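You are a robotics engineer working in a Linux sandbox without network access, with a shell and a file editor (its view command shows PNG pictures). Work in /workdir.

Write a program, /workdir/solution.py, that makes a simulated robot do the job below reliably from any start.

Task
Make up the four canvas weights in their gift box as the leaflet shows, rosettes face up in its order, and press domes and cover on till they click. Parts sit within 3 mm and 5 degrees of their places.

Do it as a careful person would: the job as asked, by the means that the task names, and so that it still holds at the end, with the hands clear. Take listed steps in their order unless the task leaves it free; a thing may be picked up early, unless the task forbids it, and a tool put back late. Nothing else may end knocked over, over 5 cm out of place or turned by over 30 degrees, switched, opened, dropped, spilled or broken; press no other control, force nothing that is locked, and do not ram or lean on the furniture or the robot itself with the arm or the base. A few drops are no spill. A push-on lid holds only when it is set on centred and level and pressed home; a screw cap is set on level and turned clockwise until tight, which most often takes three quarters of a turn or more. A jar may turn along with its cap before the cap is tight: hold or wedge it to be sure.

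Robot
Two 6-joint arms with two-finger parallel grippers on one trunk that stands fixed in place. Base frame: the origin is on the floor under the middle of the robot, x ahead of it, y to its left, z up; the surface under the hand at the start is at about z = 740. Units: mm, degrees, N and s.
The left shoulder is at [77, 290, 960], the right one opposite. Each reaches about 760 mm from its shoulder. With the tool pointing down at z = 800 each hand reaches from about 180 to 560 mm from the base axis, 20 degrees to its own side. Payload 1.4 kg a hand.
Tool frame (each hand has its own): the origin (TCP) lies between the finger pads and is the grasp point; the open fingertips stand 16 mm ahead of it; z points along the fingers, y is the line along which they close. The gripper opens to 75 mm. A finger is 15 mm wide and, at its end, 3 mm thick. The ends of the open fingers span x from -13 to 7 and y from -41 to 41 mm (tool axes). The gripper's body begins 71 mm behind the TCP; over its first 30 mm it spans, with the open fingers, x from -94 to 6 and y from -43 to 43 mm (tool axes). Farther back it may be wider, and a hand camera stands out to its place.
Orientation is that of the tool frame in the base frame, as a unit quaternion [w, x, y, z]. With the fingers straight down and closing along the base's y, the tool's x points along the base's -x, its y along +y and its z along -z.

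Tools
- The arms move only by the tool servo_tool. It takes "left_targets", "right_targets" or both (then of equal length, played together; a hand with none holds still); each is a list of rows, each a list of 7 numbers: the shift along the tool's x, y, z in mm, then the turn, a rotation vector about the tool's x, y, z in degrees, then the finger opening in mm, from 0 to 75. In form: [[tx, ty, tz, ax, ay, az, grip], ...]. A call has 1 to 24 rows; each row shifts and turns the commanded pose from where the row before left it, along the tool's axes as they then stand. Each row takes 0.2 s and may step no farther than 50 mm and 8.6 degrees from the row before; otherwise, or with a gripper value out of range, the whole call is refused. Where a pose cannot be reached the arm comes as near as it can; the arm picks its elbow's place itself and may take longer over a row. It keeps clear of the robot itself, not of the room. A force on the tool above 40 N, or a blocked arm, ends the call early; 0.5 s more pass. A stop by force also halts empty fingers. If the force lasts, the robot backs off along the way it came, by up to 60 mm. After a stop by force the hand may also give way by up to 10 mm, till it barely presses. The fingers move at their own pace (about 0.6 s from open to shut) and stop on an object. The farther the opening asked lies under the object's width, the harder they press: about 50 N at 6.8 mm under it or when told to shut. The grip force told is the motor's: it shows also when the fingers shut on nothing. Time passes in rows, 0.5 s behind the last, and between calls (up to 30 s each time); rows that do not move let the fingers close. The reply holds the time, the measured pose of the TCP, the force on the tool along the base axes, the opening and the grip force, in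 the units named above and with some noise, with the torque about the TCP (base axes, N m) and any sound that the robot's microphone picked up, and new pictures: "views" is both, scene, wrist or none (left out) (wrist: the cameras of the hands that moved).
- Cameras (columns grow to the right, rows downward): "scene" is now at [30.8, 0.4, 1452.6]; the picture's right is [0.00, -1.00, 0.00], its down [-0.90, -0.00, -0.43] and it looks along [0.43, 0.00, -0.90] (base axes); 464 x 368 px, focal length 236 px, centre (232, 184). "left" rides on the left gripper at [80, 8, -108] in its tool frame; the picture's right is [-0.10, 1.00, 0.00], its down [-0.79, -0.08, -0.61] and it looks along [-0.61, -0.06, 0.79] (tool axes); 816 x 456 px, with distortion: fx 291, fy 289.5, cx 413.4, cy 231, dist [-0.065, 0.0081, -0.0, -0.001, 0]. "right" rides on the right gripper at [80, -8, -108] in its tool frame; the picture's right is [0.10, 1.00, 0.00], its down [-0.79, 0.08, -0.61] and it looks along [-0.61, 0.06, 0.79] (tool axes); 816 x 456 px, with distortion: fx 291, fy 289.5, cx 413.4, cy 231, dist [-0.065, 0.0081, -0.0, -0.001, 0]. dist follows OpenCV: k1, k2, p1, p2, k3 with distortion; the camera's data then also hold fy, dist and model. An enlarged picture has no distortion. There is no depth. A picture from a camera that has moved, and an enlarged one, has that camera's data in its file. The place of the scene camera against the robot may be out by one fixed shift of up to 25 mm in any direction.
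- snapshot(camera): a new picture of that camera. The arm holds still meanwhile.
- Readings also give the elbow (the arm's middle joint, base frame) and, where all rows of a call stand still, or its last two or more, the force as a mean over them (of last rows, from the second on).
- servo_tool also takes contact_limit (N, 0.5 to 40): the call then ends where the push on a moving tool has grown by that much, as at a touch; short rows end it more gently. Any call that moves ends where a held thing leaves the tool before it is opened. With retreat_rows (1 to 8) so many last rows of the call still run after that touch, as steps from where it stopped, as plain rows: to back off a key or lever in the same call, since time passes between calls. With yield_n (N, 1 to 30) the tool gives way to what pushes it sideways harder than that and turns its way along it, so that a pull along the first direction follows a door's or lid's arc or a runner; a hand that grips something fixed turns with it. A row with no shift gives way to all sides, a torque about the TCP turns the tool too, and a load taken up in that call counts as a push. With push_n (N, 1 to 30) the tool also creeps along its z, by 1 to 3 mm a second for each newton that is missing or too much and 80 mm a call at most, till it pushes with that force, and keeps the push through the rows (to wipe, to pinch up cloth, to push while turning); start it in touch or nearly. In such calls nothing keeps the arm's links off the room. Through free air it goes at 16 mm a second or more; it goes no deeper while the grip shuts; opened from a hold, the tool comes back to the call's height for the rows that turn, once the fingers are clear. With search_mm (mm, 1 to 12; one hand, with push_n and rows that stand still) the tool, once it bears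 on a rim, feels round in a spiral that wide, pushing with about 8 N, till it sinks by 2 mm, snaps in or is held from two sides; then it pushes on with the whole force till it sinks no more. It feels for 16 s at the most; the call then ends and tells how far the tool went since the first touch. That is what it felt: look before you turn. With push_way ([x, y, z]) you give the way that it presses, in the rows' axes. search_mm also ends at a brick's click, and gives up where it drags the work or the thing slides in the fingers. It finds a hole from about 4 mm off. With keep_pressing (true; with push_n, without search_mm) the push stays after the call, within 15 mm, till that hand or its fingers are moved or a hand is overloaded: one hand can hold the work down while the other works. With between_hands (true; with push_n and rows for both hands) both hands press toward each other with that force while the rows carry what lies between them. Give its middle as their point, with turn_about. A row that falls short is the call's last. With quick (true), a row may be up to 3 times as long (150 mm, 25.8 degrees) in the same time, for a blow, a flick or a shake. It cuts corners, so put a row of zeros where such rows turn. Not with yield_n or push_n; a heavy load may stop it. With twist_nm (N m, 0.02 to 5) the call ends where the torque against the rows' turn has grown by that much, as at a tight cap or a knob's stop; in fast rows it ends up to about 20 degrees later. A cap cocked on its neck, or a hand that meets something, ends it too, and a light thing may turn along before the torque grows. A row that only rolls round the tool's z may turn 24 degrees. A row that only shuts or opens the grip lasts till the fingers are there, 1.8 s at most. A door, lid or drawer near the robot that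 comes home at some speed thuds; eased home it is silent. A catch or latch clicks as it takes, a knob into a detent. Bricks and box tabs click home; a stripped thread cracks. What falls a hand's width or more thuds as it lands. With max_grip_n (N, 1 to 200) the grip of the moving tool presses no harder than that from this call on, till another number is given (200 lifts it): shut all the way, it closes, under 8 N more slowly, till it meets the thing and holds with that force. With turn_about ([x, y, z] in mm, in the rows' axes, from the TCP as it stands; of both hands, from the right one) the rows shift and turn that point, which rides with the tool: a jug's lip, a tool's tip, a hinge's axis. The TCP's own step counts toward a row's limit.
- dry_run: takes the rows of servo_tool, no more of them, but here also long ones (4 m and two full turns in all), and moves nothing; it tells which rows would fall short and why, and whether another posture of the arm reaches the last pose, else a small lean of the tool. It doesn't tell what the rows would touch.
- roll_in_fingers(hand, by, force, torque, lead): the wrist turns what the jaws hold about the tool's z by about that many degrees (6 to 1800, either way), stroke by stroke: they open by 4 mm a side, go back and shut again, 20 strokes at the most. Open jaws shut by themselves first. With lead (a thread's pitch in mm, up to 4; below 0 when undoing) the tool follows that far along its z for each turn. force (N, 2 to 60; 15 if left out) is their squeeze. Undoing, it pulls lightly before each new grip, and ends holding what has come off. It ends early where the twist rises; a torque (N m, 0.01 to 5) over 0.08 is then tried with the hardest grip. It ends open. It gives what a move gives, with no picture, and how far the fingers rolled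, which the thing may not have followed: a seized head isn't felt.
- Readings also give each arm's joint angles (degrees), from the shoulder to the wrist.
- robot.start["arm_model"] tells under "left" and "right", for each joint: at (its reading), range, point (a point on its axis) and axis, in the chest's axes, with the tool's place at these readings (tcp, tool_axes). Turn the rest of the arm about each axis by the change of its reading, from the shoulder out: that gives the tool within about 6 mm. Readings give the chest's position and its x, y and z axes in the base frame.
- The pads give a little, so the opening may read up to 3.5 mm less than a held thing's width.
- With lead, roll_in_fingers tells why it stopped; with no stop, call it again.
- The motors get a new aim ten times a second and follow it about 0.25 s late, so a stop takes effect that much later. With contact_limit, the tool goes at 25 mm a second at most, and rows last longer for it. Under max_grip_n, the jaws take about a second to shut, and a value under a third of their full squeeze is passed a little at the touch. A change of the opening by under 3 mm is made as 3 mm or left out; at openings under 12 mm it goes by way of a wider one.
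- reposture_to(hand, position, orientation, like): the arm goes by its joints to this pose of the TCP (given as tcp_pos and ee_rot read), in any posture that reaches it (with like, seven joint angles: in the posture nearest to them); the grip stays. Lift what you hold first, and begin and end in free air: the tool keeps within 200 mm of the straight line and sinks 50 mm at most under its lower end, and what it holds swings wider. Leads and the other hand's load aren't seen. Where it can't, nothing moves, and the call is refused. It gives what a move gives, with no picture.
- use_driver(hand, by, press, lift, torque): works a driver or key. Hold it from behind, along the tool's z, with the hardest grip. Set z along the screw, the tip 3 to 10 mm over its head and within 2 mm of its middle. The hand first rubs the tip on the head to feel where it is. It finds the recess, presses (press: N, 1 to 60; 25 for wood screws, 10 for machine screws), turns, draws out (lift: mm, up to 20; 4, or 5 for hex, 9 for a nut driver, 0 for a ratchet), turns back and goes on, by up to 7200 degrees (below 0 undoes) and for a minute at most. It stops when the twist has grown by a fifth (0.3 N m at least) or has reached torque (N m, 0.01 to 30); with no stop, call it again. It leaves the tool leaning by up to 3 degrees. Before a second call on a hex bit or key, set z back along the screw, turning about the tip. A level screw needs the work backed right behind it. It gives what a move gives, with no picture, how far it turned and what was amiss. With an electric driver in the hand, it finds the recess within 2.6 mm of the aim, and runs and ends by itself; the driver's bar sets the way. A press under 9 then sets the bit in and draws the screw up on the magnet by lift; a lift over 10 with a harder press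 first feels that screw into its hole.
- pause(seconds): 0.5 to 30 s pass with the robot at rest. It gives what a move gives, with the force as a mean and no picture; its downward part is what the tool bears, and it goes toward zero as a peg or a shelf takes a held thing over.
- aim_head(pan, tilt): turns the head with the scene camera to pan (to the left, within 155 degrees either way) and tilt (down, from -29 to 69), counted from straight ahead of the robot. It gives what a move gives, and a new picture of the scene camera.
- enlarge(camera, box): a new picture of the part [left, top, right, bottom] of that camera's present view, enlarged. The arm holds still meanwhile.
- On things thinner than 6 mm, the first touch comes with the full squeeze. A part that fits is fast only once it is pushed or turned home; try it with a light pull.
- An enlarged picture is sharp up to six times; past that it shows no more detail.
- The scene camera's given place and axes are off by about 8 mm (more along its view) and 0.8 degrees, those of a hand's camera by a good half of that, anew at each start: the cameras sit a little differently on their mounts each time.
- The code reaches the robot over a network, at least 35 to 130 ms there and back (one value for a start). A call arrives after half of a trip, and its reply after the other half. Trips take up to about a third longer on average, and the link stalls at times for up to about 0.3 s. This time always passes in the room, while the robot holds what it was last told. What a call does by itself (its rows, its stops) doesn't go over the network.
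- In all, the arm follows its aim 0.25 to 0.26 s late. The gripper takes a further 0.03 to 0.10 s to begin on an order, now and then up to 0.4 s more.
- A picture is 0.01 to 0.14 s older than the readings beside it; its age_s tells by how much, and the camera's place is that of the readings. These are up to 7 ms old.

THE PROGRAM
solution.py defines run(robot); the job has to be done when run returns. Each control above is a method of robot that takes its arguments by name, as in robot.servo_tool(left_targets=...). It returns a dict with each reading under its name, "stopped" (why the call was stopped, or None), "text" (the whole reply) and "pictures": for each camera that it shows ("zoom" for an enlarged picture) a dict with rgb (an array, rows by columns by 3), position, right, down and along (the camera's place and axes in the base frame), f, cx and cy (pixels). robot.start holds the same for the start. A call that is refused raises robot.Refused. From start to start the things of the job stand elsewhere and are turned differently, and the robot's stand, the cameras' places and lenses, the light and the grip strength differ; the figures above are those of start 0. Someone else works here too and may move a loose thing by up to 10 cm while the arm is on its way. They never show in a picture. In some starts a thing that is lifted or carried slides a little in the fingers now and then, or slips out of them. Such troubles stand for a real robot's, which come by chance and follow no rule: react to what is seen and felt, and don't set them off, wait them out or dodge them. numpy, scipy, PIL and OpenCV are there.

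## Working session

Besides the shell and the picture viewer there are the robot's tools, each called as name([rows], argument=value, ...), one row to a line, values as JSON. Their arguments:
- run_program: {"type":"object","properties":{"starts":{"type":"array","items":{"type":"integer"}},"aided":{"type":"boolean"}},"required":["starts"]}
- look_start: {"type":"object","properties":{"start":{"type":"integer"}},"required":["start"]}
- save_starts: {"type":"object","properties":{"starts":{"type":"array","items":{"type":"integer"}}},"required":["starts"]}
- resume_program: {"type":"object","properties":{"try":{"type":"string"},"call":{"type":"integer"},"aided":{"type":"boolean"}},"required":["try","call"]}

Start 0 reads:
time: 0.0
left_tcp_pos: [305.0, 138.2, 957.3]
left_ee_rot: [0.005, 0.003, 1.0, 0.001]
left_force: [0.6, 0.6, 0.1]
left_torque: [-0.02, -0.02, -0.01]
left_grip_width: 75.0
left_gripper_force: 0.1
left_joint angles: [29.5, 12.6, 0.0, 95.6, 71.3, 90.4, 29.2]
left_elbow: [128.1, 261.8, 1218.1]
right_tcp_pos: [269.1, -452.7, 1005.9]
right_ee_rot: [-0.001, 0.001, 1.0, -0.007]
right_force: [-0.2, -0.2, -0.3]
right_torque: [-0.01, -0.03, -0.01]
right_grip_width: 75.0
right_gripper_force: 0.0
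right_joint angles: [-30.7, 5.0, 0.0, 93.6, 81.1, 90.8, -30.6]
right_elbow: [97.0, -322.2, 1222.9]
chest position: [0.1, 0.0, 959.9]
chest axes: [[1.0, 0.0, 0.0], [0.0, 1.0, 0.0], [0.0, 0.0, 1.0]]
head pan, tilt: [0.3, 64.4]
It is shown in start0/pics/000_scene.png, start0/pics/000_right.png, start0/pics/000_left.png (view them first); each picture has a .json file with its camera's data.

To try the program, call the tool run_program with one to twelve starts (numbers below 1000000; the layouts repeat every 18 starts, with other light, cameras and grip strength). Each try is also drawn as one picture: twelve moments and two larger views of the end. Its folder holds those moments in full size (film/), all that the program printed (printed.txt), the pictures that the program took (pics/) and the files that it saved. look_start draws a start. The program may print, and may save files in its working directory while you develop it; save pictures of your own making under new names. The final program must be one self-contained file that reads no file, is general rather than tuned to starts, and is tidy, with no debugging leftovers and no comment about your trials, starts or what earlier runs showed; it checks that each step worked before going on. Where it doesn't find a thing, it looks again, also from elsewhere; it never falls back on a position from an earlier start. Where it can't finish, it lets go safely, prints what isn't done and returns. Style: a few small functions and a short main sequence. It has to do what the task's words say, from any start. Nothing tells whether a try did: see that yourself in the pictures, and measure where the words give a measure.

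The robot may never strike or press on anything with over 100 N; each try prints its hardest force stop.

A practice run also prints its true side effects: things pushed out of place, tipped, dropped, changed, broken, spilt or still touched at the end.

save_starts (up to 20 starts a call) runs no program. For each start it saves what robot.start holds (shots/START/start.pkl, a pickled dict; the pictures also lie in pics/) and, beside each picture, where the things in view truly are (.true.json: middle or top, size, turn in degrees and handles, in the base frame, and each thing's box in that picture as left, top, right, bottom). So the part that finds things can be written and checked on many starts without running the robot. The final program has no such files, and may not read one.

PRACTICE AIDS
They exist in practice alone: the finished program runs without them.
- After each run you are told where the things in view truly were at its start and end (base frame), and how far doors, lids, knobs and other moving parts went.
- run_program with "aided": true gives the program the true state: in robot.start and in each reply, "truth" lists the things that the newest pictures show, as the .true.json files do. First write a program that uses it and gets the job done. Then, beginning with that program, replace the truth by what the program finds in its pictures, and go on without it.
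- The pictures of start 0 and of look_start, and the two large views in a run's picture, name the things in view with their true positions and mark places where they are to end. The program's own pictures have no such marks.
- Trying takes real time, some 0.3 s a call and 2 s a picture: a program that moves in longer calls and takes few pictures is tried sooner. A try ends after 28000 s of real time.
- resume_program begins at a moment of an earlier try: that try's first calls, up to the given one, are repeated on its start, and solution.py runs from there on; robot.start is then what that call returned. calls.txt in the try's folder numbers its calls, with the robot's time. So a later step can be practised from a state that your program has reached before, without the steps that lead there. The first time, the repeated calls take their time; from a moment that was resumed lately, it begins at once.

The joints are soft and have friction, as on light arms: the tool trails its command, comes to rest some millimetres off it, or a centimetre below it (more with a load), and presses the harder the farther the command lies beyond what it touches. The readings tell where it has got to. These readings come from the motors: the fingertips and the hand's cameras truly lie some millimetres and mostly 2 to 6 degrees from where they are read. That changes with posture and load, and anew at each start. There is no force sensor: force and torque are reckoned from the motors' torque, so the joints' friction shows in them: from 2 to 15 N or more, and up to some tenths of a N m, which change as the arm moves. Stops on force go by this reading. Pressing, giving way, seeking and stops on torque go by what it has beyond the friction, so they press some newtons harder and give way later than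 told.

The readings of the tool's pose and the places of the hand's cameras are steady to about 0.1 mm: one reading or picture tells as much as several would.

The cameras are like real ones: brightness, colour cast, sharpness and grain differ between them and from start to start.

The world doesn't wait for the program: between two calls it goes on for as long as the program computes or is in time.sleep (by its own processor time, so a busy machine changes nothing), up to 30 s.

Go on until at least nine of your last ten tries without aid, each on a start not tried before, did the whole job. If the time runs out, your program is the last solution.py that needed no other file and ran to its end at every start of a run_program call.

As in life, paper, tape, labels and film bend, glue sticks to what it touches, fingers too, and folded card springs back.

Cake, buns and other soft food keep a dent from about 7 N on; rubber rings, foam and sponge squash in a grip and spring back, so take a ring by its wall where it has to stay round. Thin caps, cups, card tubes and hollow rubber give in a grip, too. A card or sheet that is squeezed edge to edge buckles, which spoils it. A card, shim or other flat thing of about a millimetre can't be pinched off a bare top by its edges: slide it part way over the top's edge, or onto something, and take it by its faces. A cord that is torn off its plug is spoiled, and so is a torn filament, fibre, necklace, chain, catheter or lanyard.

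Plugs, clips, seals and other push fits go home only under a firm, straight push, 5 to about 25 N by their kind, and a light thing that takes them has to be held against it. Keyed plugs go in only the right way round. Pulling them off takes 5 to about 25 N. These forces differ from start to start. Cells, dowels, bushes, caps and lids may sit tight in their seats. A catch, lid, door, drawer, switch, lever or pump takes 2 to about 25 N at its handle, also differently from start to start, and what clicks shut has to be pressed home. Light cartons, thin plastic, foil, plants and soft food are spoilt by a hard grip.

```bash
cd /workdir; ls -laR . | head -50; cat start0/pics/*.json; nproc; free -g; python3 -c "import cv2, scipy, numpy; print(cv2.__version__, scipy.__version__, numpy.__version__)"; pip list 2>/dev/null
```

```text
.:
total 16
drwxr-xr-x  4 agent agent 4096 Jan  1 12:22 .
drwxr-xr-x 22 root  root  4096 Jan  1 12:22 ..
drwxr-xr-x  2 agent agent 4096 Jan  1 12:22 pics
drwxr-xr-x  3 agent agent 4096 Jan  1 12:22 start0

./pics:
total 8
drwxr-xr-x 2 agent agent 4096 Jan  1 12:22 .
drwxr-xr-x 4 agent agent 4096 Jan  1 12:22 ..

./start0:
total 12
drwxr-xr-x 3 agent agent 4096 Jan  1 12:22 .
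drwxr-xr-x 4 agent agent 4096 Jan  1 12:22 ..
drwxr-xr-x 2 agent agent 4096 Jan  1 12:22 pics

./start0/pics:
total 1144
drwxr-xr-x 2 agent agent   4096 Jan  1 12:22 .
drwxr-xr-x 3 agent agent   4096 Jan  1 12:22 ..
-rw-r--r-- 1 agent agent    272 Jan  1  1970 000_left.json
-rw-r--r-- 1 agent agent 466038 Jan  1  1970 000_left.png
-rw-r--r-- 1 agent agent    273 Jan  1  1970 000_right.json
-rw-r--r-- 1 agent agent 445201 Jan  1  1970 000_right.png
-rw-r--r-- 1 agent agent    190 Jan  1  1970 000_scene.json
-rw-r--r-- 1 agent agent 234087 Jan  1  1970 000_scene.png
{"position": [223.9, 146.8, 1063.9], "right": [0.1022, 0.9947, 0.0034], "down": [0.7805, -0.0824, 0.6197], "along": [0.6167, -0.0607, -0.7848], "f": 291.0, "cx": 413.4, "cy": 231.0, "fy": 289.5, "dist": [-0.065, 0.0081, -0.0, -0.001, 0], "model": "radial", "age_s": 0.051}{"position": [189.2, -458.6, 1113.6], "right": [-0.0964, 0.9953, -0.0139], "down": [0.7884, 0.0849, 0.6093], "along": [0.6076, 0.0478, -0.7928], "f": 291.0, "cx": 413.4, "cy": 231.0, "fy": 289.5, "dist": [-0.065, 0.0081, -0.0, -0.001, 0], "model": "radial", "age_s": 0.039}{"position": [30.8, 0.4, 1452.6], "right": [0.0048, -1.0, 0.0], "down": [-0.9015, -0.0043, -0.4327], "along": [0.4327, 0.0021, -0.9016], "f": 235.9, "cx": 232.0, "cy": 184.0, "age_s": 0.023}2
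               total        used        free      shared  buff/cache   available
Mem:               3           0           3           0           0           3
Swap:              0           0           0
4.12.0 1.16.1 2.3.5
```

View /workdir/start0/pics/000_scene.png

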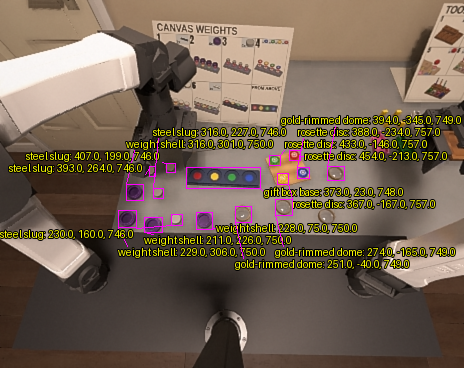

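View /workdir/start0/pics/000_right.png

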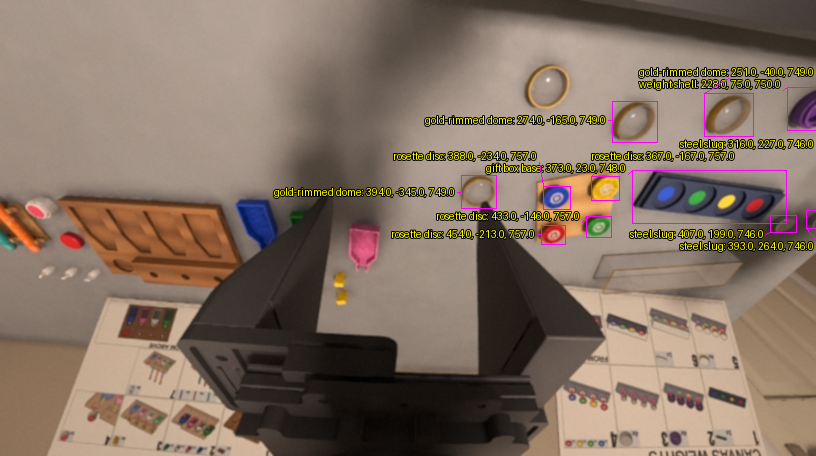

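View /workdir/start0/pics/000_left.png

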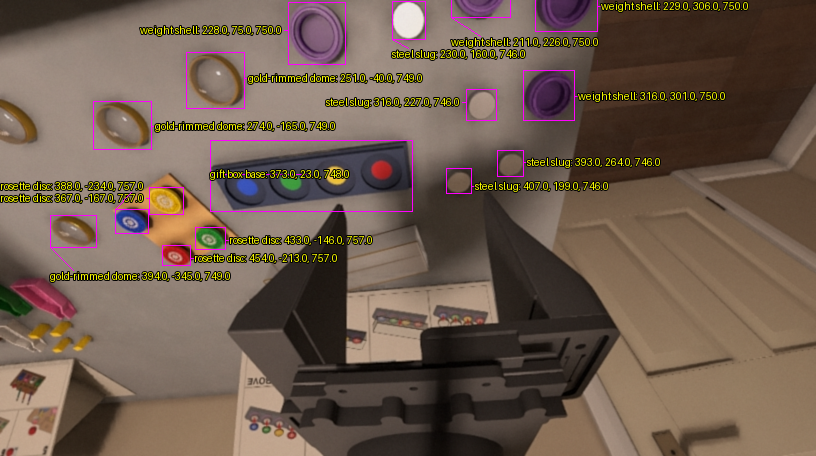

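save_starts(starts=[0,1,2,3,4,5,6,7,8,9,10,11,12,13,14,15,16,17])

```text
shots/0: start.pkl, pics/000_scene.true.json, pics/000_right.true.json, pics/000_left.true.json
shots/1: start.pkl, pics/000_scene.true.json, pics/000_right.true.json, pics/000_left.true.json
shots/2: start.pkl, pics/000_scene.true.json, pics/000_right.true.json, pics/000_left.true.json
shots/3: start.pkl, pics/000_scene.true.json, pics/000_right.true.json, pics/000_left.true.json
shots/4: start.pkl, pics/000_scene.true.json, pics/000_right.true.json, pics/000_left.true.json
shots/5: start.pkl, pics/000_scene.true.json, pics/000_right.true.json, pics/000_left.true.json
shots/6: start.pkl, pics/000_scene.true.json, pics/000_right.true.json, pics/000_left.true.json
shots/7: start.pkl, pics/000_scene.true.json, pics/000_right.true.json, pics/000_left.true.json
shots/8: start.pkl, pics/000_scene.true.json, pics/000_right.true.json, pics/000_left.true.json
shots/9: start.pkl, pics/000_scene.true.json, pics/000_right.true.json, pics/000_left.true.json
shots/10: start.pkl, pics/000_scene.true.json, pics/000_right.true.json, pics/000_left.true.json
shots/11: start.pkl, pics/000_scene.true.json, pics/000_right.true.json, pics/000_left.true.json
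shots/12: start.pkl, pics/000_scene.true.json, pics/000_right.true.json, pics/000_left.true.json
shots/13: start.pkl, pics/000_scene.true.json, pics/000_right.true.json, pics/000_left.true.json
shots/14: start.pkl, pics/000_scene.true.json, pics/000_right.true.json, pics/000_left.true.json
shots/15: start.pkl, pics/000_scene.true.json, pics/000_right.true.json, pics/000_left.true.json
shots/16: start.pkl, pics/000_scene.true.json, pics/000_right.true.json, pics/000_left.true.json
shots/17: start.pkl, pics/000_scene.true.json, pics/000_right.true.json, pics/000_left.true.json
```

look_start(start=1)

```text
time: 0.0
left_tcp_pos: [325.7, 79.0, 957.0]
left_ee_rot: [0.003, 0.0, 1.0, 0.002]
left_force: [-0.3, 0.4, -0.7]
left_torque: [-0.01, 0.03, 0.01]
left_grip_width: 75.0
left_gripper_force: 0.0
left_joint angles: [35.7, 24.0, 0.0, 80.6, 75.2, 90.4, 35.7]
left_elbow: [162.9, 226.1, 1201.0]
right_tcp_pos: [320.9, -228.6, 956.2]
right_ee_rot: [0.002, -0.001, 1.0, 0.004]
right_force: [-1.1, 0.0, -0.8]
right_torque: [-0.02, -0.01, -0.01]
right_grip_width: 75.0
right_gripper_force: 0.0
right_joint angles: [13.0, 8.9, 0.0, 100.3, 70.5, 89.6, 12.9]
right_elbow: [119.1, -286.0, 1220.9]
chest position: [0.0, 0.2, 959.8]
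chest axes: [[1.0, 0.0, 0.0], [0.0, 1.0, 0.0], [0.0, 0.0, 1.0]]
head pan, tilt: [-21.6, 50.8]
pictures: runs/002_start1/pics/000_scene.png, runs/002_start1/pics/000_right.png, runs/002_start1/pics/000_left.png
```

```bash
cd /workdir; ls -R shots/0; cat shots/0/pics/000_scene.true.json; echo; python3 -c "
import pickle
d=pickle.load(open('shots/0/start.pkl','rb'))
for k,v in d.items():
    if k=='pictures':
        for c,p in v.items():
            print(c,{a:(b if a!='rgb' else b.shape) for a,b in p.items()})
    else: print(k,':',v)
"
```

```text
shots/0:
pics
start.pkl

shots/0/pics:
000_left.json
000_left.png
000_left.true.json
000_right.json
000_right.png
000_right.true.json
000_scene.json
000_scene.png
000_scene.true.json
{"time_s": 0.0, "things": [{"name": "gift box base", "centre": [373.0, 23.0, 748.0], "size": [236.0, 60.0, 16.0], "yaw": -92.0, "tilt": 0, "foot_top_z": [740.0, 756.0], "box": [186, 167, 260, 188]}, {"name": "weight shell", "centre": [211.0, 226.0, 750.0], "size": [48.0, 48.0, 20.0], "yaw": 2.0, "tilt": 0, "foot_top_z": [740.0, 760.0], "box": [144, 217, 162, 232]}, {"name": "steel slug", "centre": [407.0, 199.0, 746.0], "size": [30.0, 30.0, 12.0], "yaw": 107.0, "tilt": 0, "foot_top_z": [740.0, 752.0], "box": [166, 163, 175, 172]}, {"name": "rosette disc", "centre": [454.0, -213.0, 757.0], "size": [37.0, 37.0, 6.0], "yaw": -72.0, "tilt": 0, "foot_top_z": [754.0, 760.0], "box": [289, 150, 300, 160]}, {"name": "weight shell", "centre": [229.0, 306.0, 750.0], "size": [48.0, 48.0, 20.0], "yaw": 127.0, "tilt": 0, "foot_top_z": [740.0, 760.0], "box": [118, 210, 136, 227]}, {"name": "steel slug", "centre": [230.0, 160.0, 746.0], "size": [30.0, 30.0, 12.0], "yaw": -166.0, "tilt": 0, "foot_top_z": [740.0, 752.0], "box": [171, 214, 182, 225]}, {"name": "rosette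 disc", "centre": [367.0, -167.0, 757.0], "size": [37.0, 37.0, 6.0], "yaw": -72.0, "tilt": 0, "foot_top_z": [754.0, 760.0], "box": [277, 173, 288, 184]}, {"name": "weight shell", "centre": [316.0, 301.0, 750.0], "size": [48.0, 48.0, 20.0], "yaw": 116.0, "tilt": 0, "foot_top_z": [740.0, 760.0], "box": [126, 184, 143, 200]}, {"name": "steel slug", "centre": [393.0, 264.0, 746.0], "size": [30.0, 30.0, 12.0], "yaw": -174.0, "tilt": 0, "foot_top_z": [740.0, 752.0], "box": [149, 166, 155, 176]}, {"name": "rosette disc", "centre": [433.0, -146.0, 757.0], "size": [37.0, 37.0, 6.0], "yaw": -72.0, "tilt": 0, "foot_top_z": [754.0, 760.0], "box": [269, 155, 280, 165]}, {"name": "weight shell", "centre": [228.0, 75.0, 750.0], "size": [48.0, 48.0, 20.0], "yaw": 47.0, "tilt": 0, "foot_top_z": [740.0, 760.0], "box": [196, 212, 212, 229]}, {"name": "steel slug", "centre": [316.0, 227.0, 746.0], "size": [30.0, 30.0, 12.0], "yaw": -72.0, "tilt": 0, "foot_top_z": [740.0, 752.0], "box": [153, 188, 163, 198]}, {"name": "rosette disc", "centre": [388.0, -234.0, 757.0], "size": [37.0, 37.0, 6.0], "yaw": -72.0, "tilt": 0, "foot_top_z": [754.0, 760.0], "box": [297, 167, 309, 178]}, {"name": "gold-rimmed dome", "centre": [251.0, -40.0, 749.0], "size": [48.0, 48.0, 19.0], "yaw": 109.0, "tilt": 0, "foot_top_z": [740.0, 759.0], "box": [235, 206, 251, 222]}, {"name": "gold-rimmed dome", "centre": [274.0, -165.0, 749.0], "size": [48.0, 48.0, 19.0], "yaw": 102.0, "tilt": 0, "foot_top_z": [740.0, 759.0], "box": [275, 199, 292, 215]}, {"name": "gold-rimmed dome", "centre": [394.0, -345.0, 749.0], "size": [48.0, 48.0, 19.0], "yaw": -34.0, "tilt": 0, "foot_top_z": [740.0, 759.0], "box": [327, 166, 344, 180]}]}
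stopped : None
text : time: 0.0
left_tcp_pos: [305.0, 138.2, 957.3]
left_ee_rot: [0.005, 0.003, 1.0, 0.001]
left_force: [0.6, 0.6, 0.1]
left_torque: [-0.02, -0.02, -0.01]
left_grip_width: 75.0
left_gripper_force: 0.1
left_joint angles: [29.5, 12.6, 0.0, 95.6, 71.3, 90.4, 29.2]
left_elbow: [128.1, 261.8, 1218.1]
right_tcp_pos: [269.1, -452.7, 1005.9]
right_ee_rot: [-0.001, 0.001, 1.0, -0.007]
right_force: [-0.2, -0.2, -0.3]
right_torque: [-0.01, -0.03, -0.01]
right_grip_width: 75.0
right_gripper_force: 0.0
right_joint angles: [-30.7, 5.0, 0.0, 93.6, 81.1, 90.8, -30.6]
right_elbow: [97.0, -322.2, 1222.9]
chest position: [0.1, 0.0, 959.9]
chest axes: [[1.0, 0.0, 0.0], [0.0, 1.0, 0.0], [0.0, 0.0, 1.0]]
head pan, tilt: [0.3, 64.4]
time : 0.0
left_tcp_pos : [305.0, 138.2, 957.3]
left_ee_rot : [0.005, 0.003, 1.0, 0.001]
left_force : [0.6, 0.6, 0.1]
left_torque : [-0.02, -0.02, -0.01]
left_grip_width : 75.0
left_gripper_force : 0.1
left_joint angles : [29.5, 12.6, 0.0, 95.6, 71.3, 90.4, 29.2]
left_elbow : [128.1, 261.8, 1218.1]
right_tcp_pos : [269.1, -452.7, 1005.9]
right_ee_rot : [-0.001, 0.001, 1.0, -0.007]
right_force : [-0.2, -0.2, -0.3]
right_torque : [-0.01, -0.03, -0.01]
right_grip_width : 75.0
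right_gripper_force : 0.0
right_joint angles : [-30.7, 5.0, 0.0, 93.6, 81.1, 90.8, -30.6]
right_elbow : [97.0, -322.2, 1222.9]
chest position : [0.1, 0.0, 959.9]
chest axes : [[1.0, 0.0, 0.0], [0.0, 1.0, 0.0], [0.0, 0.0, 1.0]]
head pan, tilt : [0.3, 64.4]
scene {'position': array([3.0800e+01, 4.0000e-01, 1.4526e+03]), 'right': array([ 0.0048, -1.    ,  0.    ]), 'down': array([-0.9015, -0.0043, -0.4327]), 'along': array([ 0.4327,  0.0021, -0.9016]), 'f': 235.9, 'cx': 232.0, 'cy': 184.0, 'age_s': 0.023, 'rgb': (368, 464, 3)}
right {'position': array([ 189.2, -458.6, 1113.6]), 'right': array([-0.0964,  0.9953, -0.0139]), 'down': array([0.7884, 0.0849, 0.6093]), 'along': array([ 0.6076,  0.0478, -0.7928]), 'f': 291.0, 'cx': 413.4, 'cy': 231.0, 'fy': 289.5, 'dist': array([-0.065 ,  0.0081, -0.    , -0.001 ,  0.    ]), 'model': 'radial', 'age_s': 0.039, 'rgb': (456, 816, 3)}
left {'position': array([ 223.9,  146.8, 1063.9]), 'right': array([0.1022, 0.9947, 0.0034]), 'down': array([ 0.7805, -0.0824,  0.6197]), 'along': array([ 0.6167, -0.0607, -0.7848]), 'f': 291.0, 'cx': 413.4, 'cy': 231.0, 'fy': 289.5, 'dist': array([-0.065 ,  0.0081, -0.    , -0.001 ,  0.    ]), 'model': 'radial', 'age_s': 0.051, 'rgb': (456, 816, 3)}
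arm_model : {'left': {'at': [29.46, 12.63, 0.0, 95.61, 71.27, 90.4, 29.18], 'range': [[-148.0, 173.0], [-88.0, 118.0], [0.0, 0.0], [2.0, 175.0], [-88.0, 88.0], [2.0, 178.0], [-118.0, 118.0]], 'point': [[60.0, 300.0, -40.9], [77.4, 290.1, 0.0], [77.4, 290.1, 0.0], [127.7, 261.8, 257.6], [346.6, 138.1, 237.9], [381.6, 118.4, 164.3], [347.6, 137.8, 128.6]], 'axis': [[0.0, 0.0, -1.0], [0.4918, 0.8707, 0.0], [0.0, 0.0, 0.0], [0.4918, 0.8707, 0.0], [0.4918, 0.8707, 0.0], [0.8707, -0.4918, 0.0086], [-0.0109, -0.0018, 0.9999]], 'slides': [False, False, False, False, False, False, False], 'tcp': [305.0, 138.3, -2.8], 'tool_axes': [[-0.9999, 0.0049, -0.0109], [0.0049, 1.0, 0.0018], [0.0109, 0.0018, -0.9999]]}, 'right': {'at': [-30.68, 4.97, 0.0, 93.55, 81.11, 90.75, -30.59], 'range': [[-148.0, 173.0], [-88.0, 118.0], [0.0, 0.0], [2.0, 175.0], [-88.0, 88.0], [2.0, 178.0], [-118.0, 118.0]], 'point': [[60.0, -300.0, -40.9], [77.2, -310.2, 0.0], [77.2, -310.2, 0.0], [96.9, -321.9, 263.0], [312.9, -450.0, 286.0], [347.3, -470.4, 212.3], [313.3, -450.8, 176.7]], 'axis': [[0.0, 0.0, 1.0], [0.5103, 0.86, 0.0], [0.0, 0.0, 0.0], [0.5103, 0.86, 0.0], [0.5103, 0.86, 0.0], [-0.86, 0.5103, -0.0064], [-0.0012, -0.0146, -0.9999]], 'slides': [False, False, False, False, False, False, False], 'tcp': [269.1, -452.6, 45.8], 'tool_axes': [[-1.0, 0.0017, 0.0012], [0.0017, 0.9999, -0.0146], [-0.0012, -0.0146, -0.9999]]}}
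```

```bash
cd /workdir; mkdir -p tmp; python3 -c "
import cv2, numpy as np
ims=[cv2.imread(f'shots/{i}/pics/000_scene.png') for i in range(18)]
for k in range(2):
    rows=[np.hstack(ims[k*9+r*3:k*9+r*3+3]) for r in range(3)]
    cv2.imwrite(f'tmp/scenes{k}.png',np.vstack(rows))
"
```

```text
(no output)
```

View /workdir/tmp/scenes0.png

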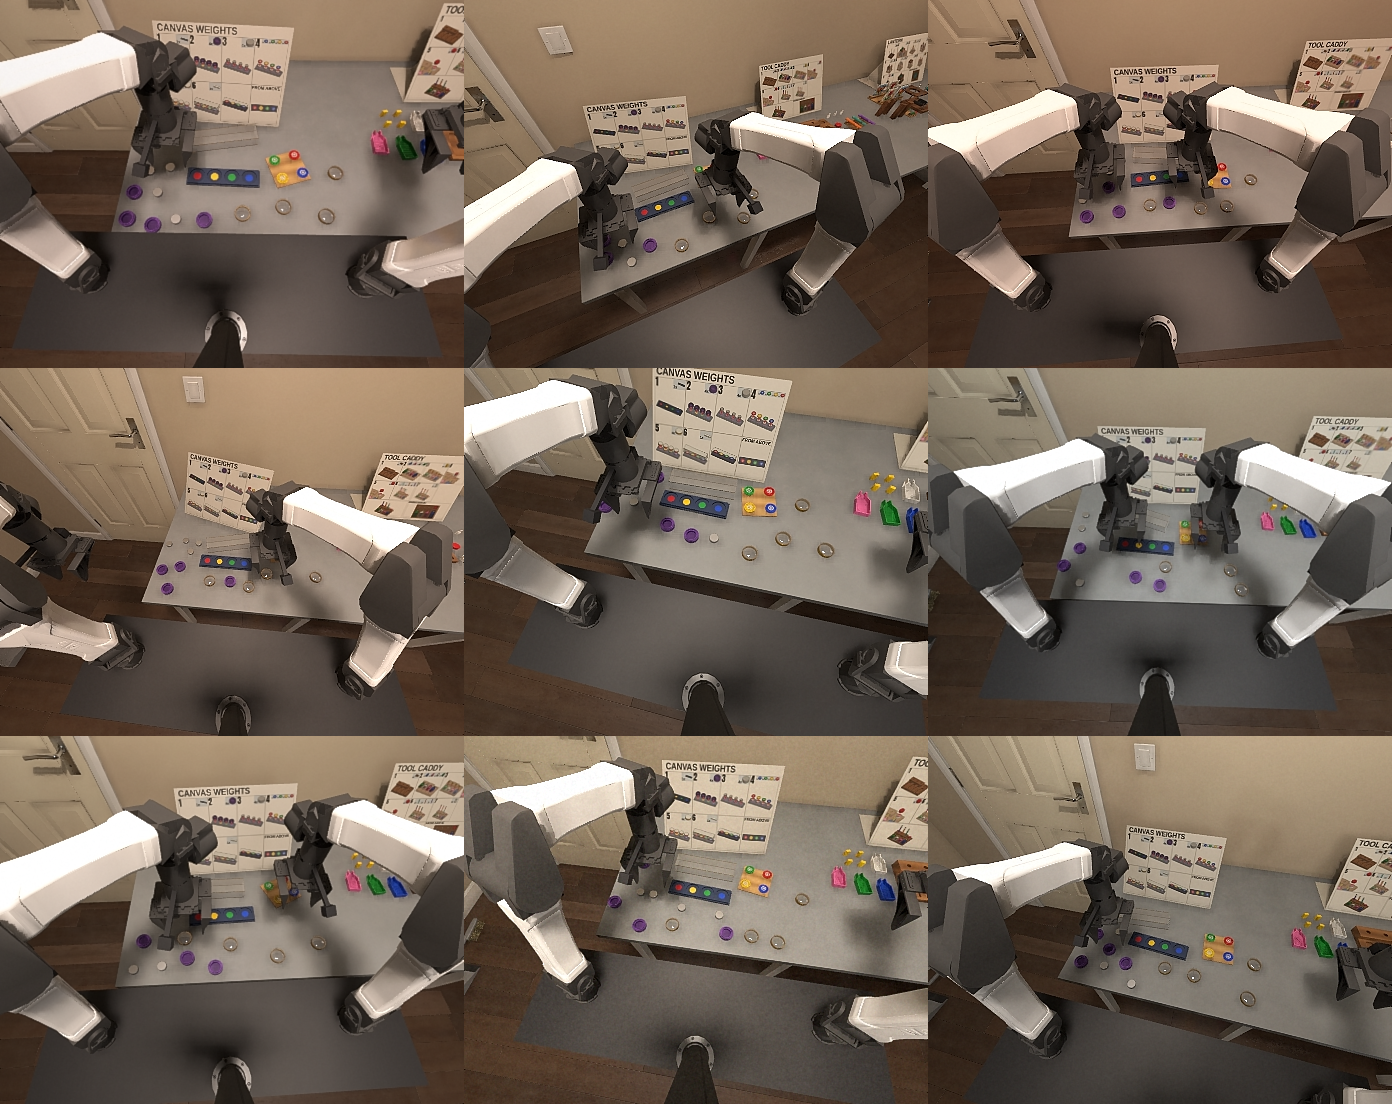

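View /workdir/tmp/scenes1.png

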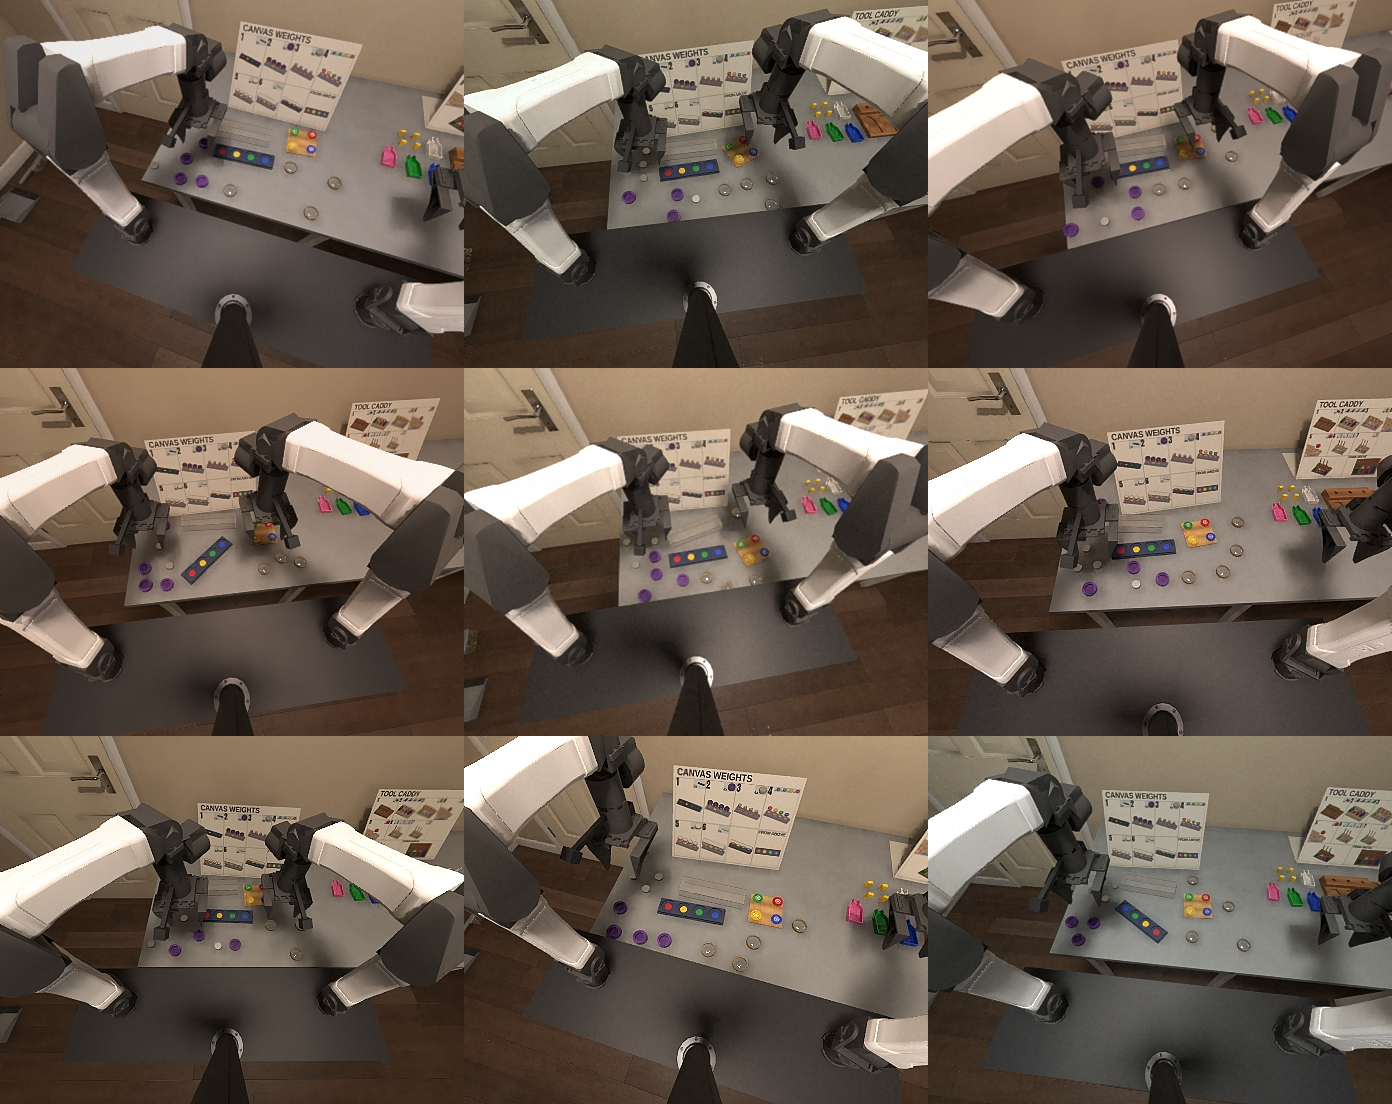

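```bash
cd /workdir; python3 -c "
import json
for i in range(18):
    seen={}
    for c in ('scene','left','right'):
        for t in json.load(open(f'shots/{i}/pics/000_{c}.true.json'))['things']:
            seen[(t['name'],tuple(t['centre']))]=t
    print('==',i)
    by={}
    for (n,c),t in seen.items():
        by.setdefault(n,[]).append((int(c[0]),int(c[1]))+((int(t['yaw']),) if 'box' in n or 'cover' in n else ()))
    for n in sorted(by): print('  ',n,by[n])
    if i==0:
        for k,t in seen.items(): 
            if k[0] not in ('weight shell','steel slug','rosette disc','gold-rimmed dome'): print(t)
"
cat > solution.py <<'E'
import numpy as np
def run(robot):
    print(robot.start.get('truth'))
    r=robot.aim_head(pan=0,tilt=50)
    r=robot.enlarge(camera='scene',box=[140,50,310,190])
    print(r['text']); print(r.keys()); print({k:v for k,v in r['pictures']['zoom'].items() if k!='rgb'}, r['pictures']['zoom']['rgb'].shape)
E
```

```text
== 0
   gift box base [(373, 23, -92)]
   gold-rimmed dome [(251, -40), (274, -165), (394, -345)]
   rosette disc [(454, -213), (367, -167), (433, -146), (388, -234)]
   steel slug [(407, 199), (230, 160), (393, 264), (316, 227)]
   weight shell [(211, 226), (229, 306), (316, 301), (228, 75)]
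{'name': 'gift box base', 'centre': [373.0, 23.0, 748.0], 'size': [236.0, 60.0, 16.0], 'yaw': -92.0, 'tilt': 0, 'foot_top_z': [740.0, 756.0], 'box': [632, 170, 786, 223]}
== 1
   gift box base [(536, -84, -88)]
   gold-rimmed dome [(353, -91), (368, -351), (420, -227)]
   rosette disc [(651, -354), (594, -273), (663, -285), (582, -342)]
   steel slug [(658, 101), (671, 189), (358, 84), (436, 102)]
   weight shell [(557, 154), (401, 164), (473, 163), (393, 13)]
== 2
   gift box base [(465, -37, -87)]
   gold-rimmed dome [(345, 8), (321, -283), (430, -408)]
   rosette disc [(494, -300), (425, -229), (495, -230), (424, -299)]
   steel slug [(507, 169), (617, 217), (383, 264), (564, 119)]
   weight shell [(325, 123), (313, 241), (433, 168), (349, -66)]
== 3
   gift box base [(455, 81, -90)]
   gold-rimmed dome [(417, -314), (414, -104), (359, 139)]
   rosette disc [(583, -202), (503, -142), (573, -132), (513, -212)]
   steel slug [(550, 225), (560, 291), (498, 254), (533, 367)]
   weight shell [(362, 51), (306, 308), (414, 282), (391, 357)]
== 4
   gift box base [(495, 144, -92)]
   gold-rimmed dome [(351, -67), (569, -219), (412, -297)]
   rosette disc [(594, -101), (513, -43), (582, -32), (525, -112)]
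   steel slug [(378, 52), (532, 398), (459, 351), (610, 386)]
   weight shell [(422, 441), (395, 212), (372, 126), (582, 302)]
== 5
   gift box base [(421, 65, -94)]
   gold-rimmed dome [(331, -19), (247, -301), (568, -272)]
   rosette disc [(530, -170), (460, -100), (530, -100), (460, -170)]
   steel slug [(428, 237), (499, 346), (255, 299), (573, 345)]
   weight shell [(322, 377), (253, 1), (401, 332), (283, 94)]
== 6
   gift box base [(430, 9, -88)]
   gold-rimmed dome [(270, -171), (346, 139), (318, -16)]
   rosette disc [(579, -238), (486, -205), (549, -175), (516, -268)]
   steel slug [(245, 297), (252, 208), (603, 208), (505, 250)]
   weight shell [(275, 127), (342, 277), (240, 36), (438, 235)]
== 7
   gift box base [(469, 62, -95)]
   gold-rimmed dome [(321, 139), (493, -321), (318, -140)]
   rosette disc [(580, -187), (525, -105), (594, -119), (511, -174)]
   steel slug [(392, 118), (381, -21), (432, 234), (435, 285)]
   weight shell [(299, 253), (379, 368), (314, -52), (572, 308)]
== 8
   gift box base [(455, 126, -95)]
   gold-rimmed dome [(363, -28), (456, -239), (324, -213)]
   rosette disc [(531, -141), (461, -71), (531, -71), (461, -141)]
   steel slug [(282, 180), (324, 300), (608, 425), (480, 299)]
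   weight shell [(448, 381), (351, 225), (393, 307), (319, 390)]
== 9
   gift box base [(452, 115, -87)]
   gold-rimmed dome [(303, -167), (441, -231), (300, 122)]
   rosette disc [(623, -120), (547, -56), (617, -50), (554, -126)]
   steel slug [(518, 405), (313, 426), (583, 328), (628, 399)]
   weight shell [(289, 309), (303, 230), (375, 321), (464, 279)]
== 10
   gift box base [(387, -13, -87)]
   gold-rimmed dome [(301, -227), (208, -298), (287, -139)]
   rosette disc [(497, -252), (405, -215), (470, -188), (433, -280)]
   steel slug [(263, -26), (495, 154), (374, 167), (434, 167)]
   weight shell [(208, 61), (588, 237), (300, 221), (289, 41)]
== 11
   gift box base [(437, -51, -93)]
   gold-rimmed dome [(324, -100), (322, -202), (546, -423)]
   rosette disc [(510, -315), (447, -238), (517, -245), (440, -308)]
   steel slug [(647, 193), (521, 140), (254, 114), (398, 185)]
   weight shell [(252, -3), (255, 230), (415, 118), (336, -11)]
== 12
   gift box base [(395, 43, -48)]
   gold-rimmed dome [(337, -319), (366, -249), (327, -173)]
   rosette disc [(531, -231), (460, -162), (530, -161), (461, -232)]
   steel slug [(642, 284), (382, 192), (582, 294), (476, 234)]
   weight shell [(304, 200), (311, 277), (579, 222), (380, 287)]
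== 13
   gift box base [(340, -67, -88)]
   gold-rimmed dome [(246, -86), (523, -277), (204, -270)]
   rosette disc [(377, -317), (292, -267), (359, -249), (310, -335)]
   steel slug [(341, 183), (531, 96), (449, 217), (435, 100)]
   weight shell [(211, 152), (363, 106), (288, 104), (248, 6)]
== 14
   gift box base [(463, 42, -86)]
   gold-rimmed dome [(441, -302), (573, -337), (343, -112)]
   rosette disc [(569, -202), (489, -143), (558, -132), (500, -212)]
   steel slug [(324, 69), (404, 208), (475, 257), (395, 277)]
   weight shell [(315, 225), (694, 218), (388, 79), (338, -21)]
== 15
   gift box base [(415, 11, -92)]
   gold-rimmed dome [(456, -326), (243, -271), (370, -180)]
   rosette disc [(565, -161), (492, -95), (562, -92), (495, -165)]
   steel slug [(593, 257), (277, 41), (403, 191), (286, 310)]
   weight shell [(260, 212), (322, 121), (283, -28), (422, 270)]
== 16
   gift box base [(361, 135, -86)]
   gold-rimmed dome [(241, 43), (223, -67), (307, -95)]
   rosette disc [(475, -149), (401, -84), (470, -79), (405, -154)]
   steel slug [(404, 323), (468, 296), (446, 390), (569, 394)]
   weight shell [(232, 191), (214, 365), (220, 272), (304, 383)]
== 17
   gift box base [(413, 135, 56)]
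   gold-rimmed dome [(350, -265), (642, -68), (364, -72)]
   rosette disc [(546, -123), (471, -58), (541, -53), (476, -128)]
   steel slug [(500, 298), (610, 417), (574, 274), (540, 368)]
   weight shell [(380, 316), (305, 354), (610, 347), (376, 404)]
```

run_program(starts=[16], aided=true)

```text
start 16: the program ran to its end; ended at 1 s after 2 calls; force stops 0; side effects: none; picture: runs/003_start16/film.png
truly, at the start (base frame, mm): gift box base middle [361.0, 135.0, 748.0], turned -86.0 degrees; weight shell middle [232.0, 191.0, 750.0], turned 22.0 degrees; steel slug middle [404.0, 323.0, 746.0], turned -16.0 degrees; rosette disc middle [475.0, -149.0, 757.0], turned -86.0 degrees; weight shell middle [214.0, 365.0, 750.0], turned 12.0 degrees; steel slug middle [468.0, 296.0, 746.0], turned -89.0 degrees; rosette disc middle [401.0, -84.0, 757.0], turned -86.0 degrees; weight shell middle [220.0, 272.0, 750.0], turned -22.0 degrees; steel slug middle [446.0, 390.0, 746.0], turned 165.0 degrees; rosette disc middle [470.0, -79.0, 757.0], turned -86.0 degrees; weight shell middle [304.0, 383.0, 750.0], turned 67.0 degrees; steel slug middle [569.0, 394.0, 746.0], turned 134.0 degrees; rosette disc middle [405.0, -154.0, 757.0], turned -86.0 degrees; gold-rimmed dome middle [241.0, 43.0, 749.0], turned 137.0 degrees; gold-rimmed dome middle [223.0, -67.0, 749.0], turned -24.0 degrees; gold-rimmed dome middle [307.0, -95.0, 749.0], turned -69.0 degrees
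truly, at the end (base frame, mm): gift box base middle [361.0, 135.0, 748.0], turned -86.0 degrees; weight shell middle [232.0, 191.0, 750.0], turned 22.0 degrees; steel slug middle [404.0, 323.0, 746.0], turned -16.0 degrees; rosette disc middle [475.0, -149.0, 757.0], turned -86.0 degrees; weight shell middle [214.0, 365.0, 750.0], turned 12.0 degrees; steel slug middle [468.0, 296.0, 746.0], turned -89.0 degrees; rosette disc middle [401.0, -84.0, 757.0], turned -86.0 degrees; weight shell middle [220.0, 272.0, 750.0], turned -22.0 degrees; steel slug middle [446.0, 390.0, 746.0], turned 165.0 degrees; rosette disc middle [470.0, -79.0, 757.0], turned -86.0 degrees; weight shell middle [304.0, 383.0, 750.0], turned 67.0 degrees; steel slug middle [569.0, 394.0, 746.0], turned 134.0 degrees; rosette disc middle [405.0, -154.0, 757.0], turned -86.0 degrees; gold-rimmed dome middle [241.0, 43.0, 749.0], turned 137.0 degrees; gold-rimmed dome middle [223.0, -67.0, 749.0], turned -24.0 degrees; gold-rimmed dome middle [307.0, -95.0, 749.0], turned -69.0 degrees
, 191.0, 750.0], 'size': [48.0, 48.0, 20.0], 'yaw': 22.0, 'tilt': 0, 'foot_top_z': [740.0, 760.0]}, {'name': 'steel slug', 'centre': [404.0, 323.0, 746.0], 'size': [30.0, 30.0, 12.0], 'yaw': -16.0, 'tilt': 0, 'foot_top_z': [740.0, 752.0]}, {'name': 'rosette disc', 'centre': [475.0, -149.0, 757.0], 'size': [37.0, 37.0, 6.0], 'yaw': -86.0, 'tilt': 0, 'foot_top_z': [754.0, 760.0]}, {'name': 'weight shell', 'centre': [214.0, 365.0, 750.0], 'size': [48.0, 48.0, 20.0], 'yaw': 12.0, 'tilt': 0, 'foot_top_z': [740.0, 760.0]}, {'name': 'steel slug', 'centre': [468.0, 296.0, 746.0], 'size': [30.0, 30.0, 12.0], 'yaw': -89.0, 'tilt': 0, 'foot_top_z': [740.0, 752.0]}, {'name': 'rosette disc', 'centre': [401.0, -84.0, 757.0], 'size':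 [37.0, 37.0, 6.0], 'yaw': -86.0, 'tilt': 0, 'foot_top_z': [754.0, 760.0]}, {'name': 'weight shell', 'centre': [220.0, 272.0, 750.0], 'size': [48.0, 48.0, 20.0], 'yaw': -22.0, 'tilt': 0, 'foot_top_z': [740.0, 760.0]}, {'name': 'steel slug', 'centre': [446.0, 390.0, 746.0], 'size': [30.0, 30.0, 12.0], 'yaw': 165.0, 'tilt': 0, 'foot_top_z': [740.0, 752.0]}, {'name': 'rosette disc', 'centre': [470.0, -79.0, 757.0], 'size': [37.0, 37.0, 6.0], 'yaw': -86.0, 'tilt': 0, 'foot_top_z': [754.0, 760.0]}, {'name': 'weight shell', 'centre': [304.0, 383.0, 750.0], 'size': [48.0, 48.0, 20.0], 'yaw': 67.0, 'tilt': 0, 'foot_top_z': [740.0, 760.0]}, {'name': 'steel slug', 'centre': [569.0, 394.0, 746.0], 'size': [30.0, 30.0, 12.0], 'yaw': 134.0, 'tilt': 0, 'foot_top_z': [740.0, 752.0]}, {'name': 'rosette disc', 'centre': [405.0, -154.0, 757.0], 'size': [37.0, 37.0, 6.0], 'yaw': -86.0, 'tilt': 0, 'foot_top_z': [754.0, 760.0]}, {'name': 'gold-rimmed dome', 'centre': [241.0, 43.0, 749.0], 'size': [48.0, 48.0, 19.0], 'yaw': 137.0, 'tilt': 0, 'foot_top_z': [740.0, 759.0]}, {'name': 'gold-rimmed dome', 'centre': [223.0, -67.0, 749.0], 'size': [48.0, 48.0, 19.0], 'yaw': -24.0, 'tilt': 0, 'foot_top_z': [740.0, 759.0]}, {'name': 'gold-rimmed dome', 'centre': [307.0, -95.0, 749.0], 'size': [48.0, 48.0, 19.0], 'yaw': -69.0, 'tilt': 0, 'foot_top_z': [740.0, 759.0]}]
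2.63 times; it has an f, cx and cy of its own
dict_keys(['stopped', 'text', '2.63 times; it has an f, cx and cy of its own', 'truth', 'pictures'])
{'position': array([  53.8,   -0. , 1475. ]), 'right': array([-7.e-04, -1.e+00,  0.e+00]), 'down': array([-7.659e-01,  5.000e-04, -6.429e-01]), 'along': array([ 6.429e-01, -5.000e-04, -7.659e-01]), 'f': 578.8, 'cx': 250.4, 'cy': 352.2, 'age_s': 0.046} (368, 464, 3)
```

```bash
cd /workdir; ls -R runs/003_start16; cat runs/003_start16/calls.txt; python3 -c "
import cv2
im=cv2.imread('runs/003_start16/pics/'+sorted(__import__('os').listdir('runs/003_start16/pics'))[-1])
"
```

```text
runs/003_start16:
calls.txt
film
film.png
pics
printed.txt
solution.py

runs/003_start16/film:
00_0s.png
01_0s.png
02_0s.png
03_1s.png
04_1s.png
05_1s.png
06_1s.png
07_1s.png
08_1s.png
09_1s.png
10_1s.png
11_1s.png

runs/003_start16/pics:
000_left.json
000_left.png
000_right.json
000_right.png
000_scene.json
000_scene.png
001_scene.json
001_scene.png
002_zoom.json
002_zoom.png
1 1.2 s aim_head
2 1.3 s enlarge
```

View /workdir/runs/003_start16/film.png

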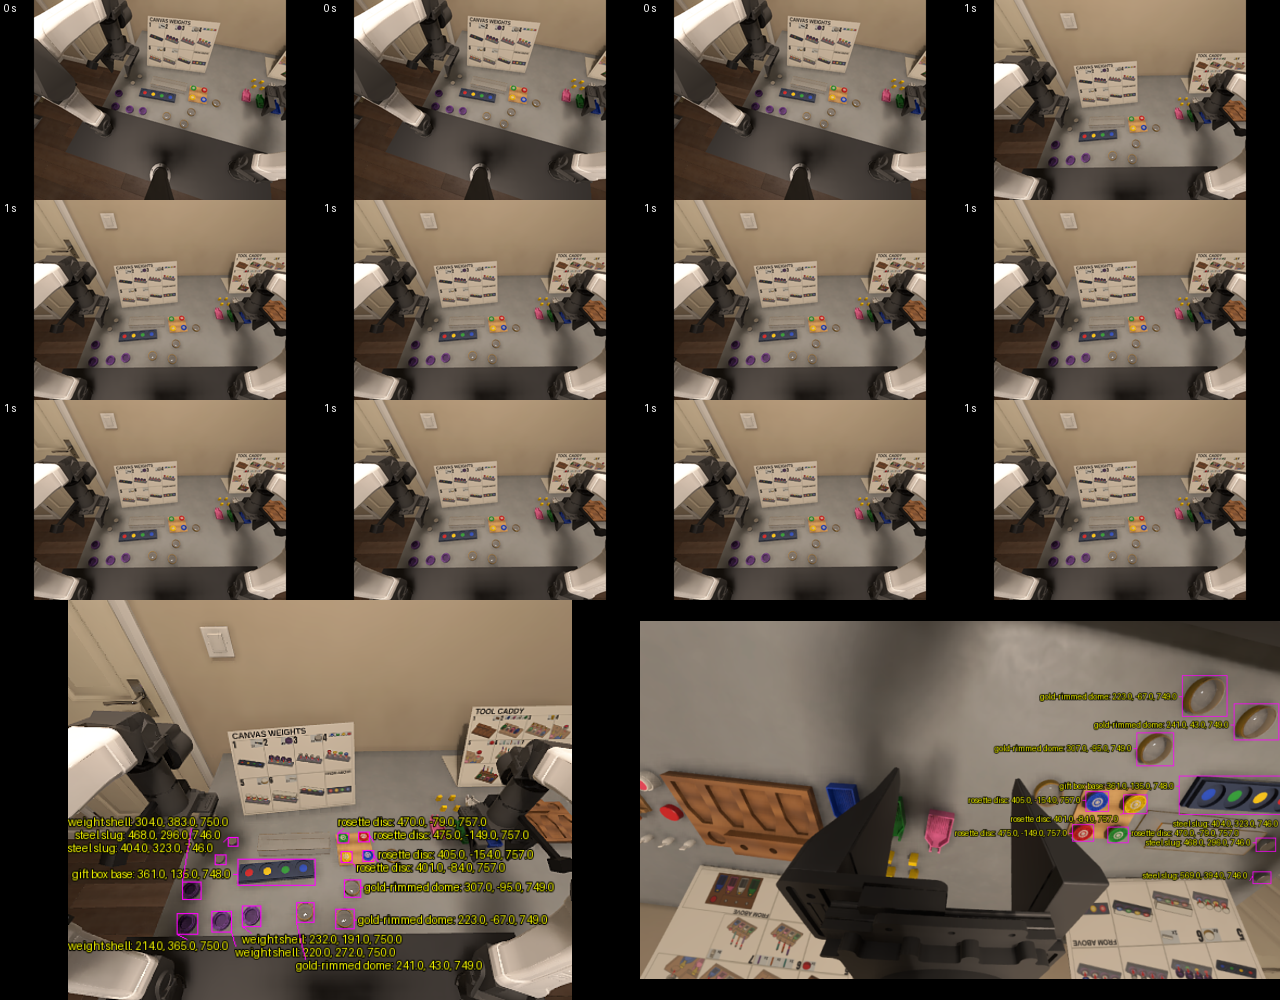

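```bash
cd /workdir; cat > solution.py <<'E'
import numpy as np
def run(robot):
    r=robot.aim_head(pan=0,tilt=50)
    for box in ([140,105,270,208],[145,125,205,170],[200,122,265,170],[148,160,210,205],[205,157,268,202],[150,205,235,272],[225,205,295,260],[90,255,190,330],[200,250,290,320]):
        r=robot.enlarge(camera='scene',box=box)
E
```

```text
(no output)
```

run_program(starts=[16])

```text
start 16: the program ran to its end; ended at 2 s after 10 calls; force stops 0; side effects: none; picture: runs/004_start16/film.png
truly, at the start (base frame, mm): gift box base middle [361.0, 135.0, 748.0], turned -86.0 degrees; weight shell middle [232.0, 191.0, 750.0], turned 22.0 degrees; steel slug middle [404.0, 323.0, 746.0], turned -16.0 degrees; rosette disc middle [475.0, -149.0, 757.0], turned -86.0 degrees; weight shell middle [214.0, 365.0, 750.0], turned 12.0 degrees; steel slug middle [468.0, 296.0, 746.0], turned -89.0 degrees; rosette disc middle [401.0, -84.0, 757.0], turned -86.0 degrees; weight shell middle [220.0, 272.0, 750.0], turned -22.0 degrees; steel slug middle [446.0, 390.0, 746.0], turned 165.0 degrees; rosette disc middle [470.0, -79.0, 757.0], turned -86.0 degrees; weight shell middle [304.0, 383.0, 750.0], turned 67.0 degrees; steel slug middle [569.0, 394.0, 746.0], turned 134.0 degrees; rosette disc middle [405.0, -154.0, 757.0], turned -86.0 degrees; gold-rimmed dome middle [241.0, 43.0, 749.0], turned 137.0 degrees; gold-rimmed dome middle [223.0, -67.0, 749.0], turned -24.0 degrees; gold-rimmed dome middle [307.0, -95.0, 749.0], turned -69.0 degrees
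truly, at the end (base frame, mm): gift box base middle [361.0, 135.0, 748.0], turned -86.0 degrees; weight shell middle [232.0, 191.0, 750.0], turned 22.0 degrees; steel slug middle [404.0, 323.0, 746.0], turned -16.0 degrees; rosette disc middle [475.0, -149.0, 757.0], turned -86.0 degrees; weight shell middle [214.0, 365.0, 750.0], turned 12.0 degrees; steel slug middle [468.0, 296.0, 746.0], turned -89.0 degrees; rosette disc middle [401.0, -84.0, 757.0], turned -86.0 degrees; weight shell middle [220.0, 272.0, 750.0], turned -22.0 degrees; steel slug middle [446.0, 390.0, 746.0], turned 165.0 degrees; rosette disc middle [470.0, -79.0, 757.0], turned -86.0 degrees; weight shell middle [304.0, 383.0, 750.0], turned 67.0 degrees; steel slug middle [569.0, 394.0, 746.0], turned 134.0 degrees; rosette disc middle [405.0, -154.0, 757.0], turned -86.0 degrees; gold-rimmed dome middle [241.0, 43.0, 749.0], turned 137.0 degrees; gold-rimmed dome middle [223.0, -67.0, 749.0], turned -24.0 degrees; gold-rimmed dome middle [307.0, -95.0, 749.0], turned -69.0 degrees
```

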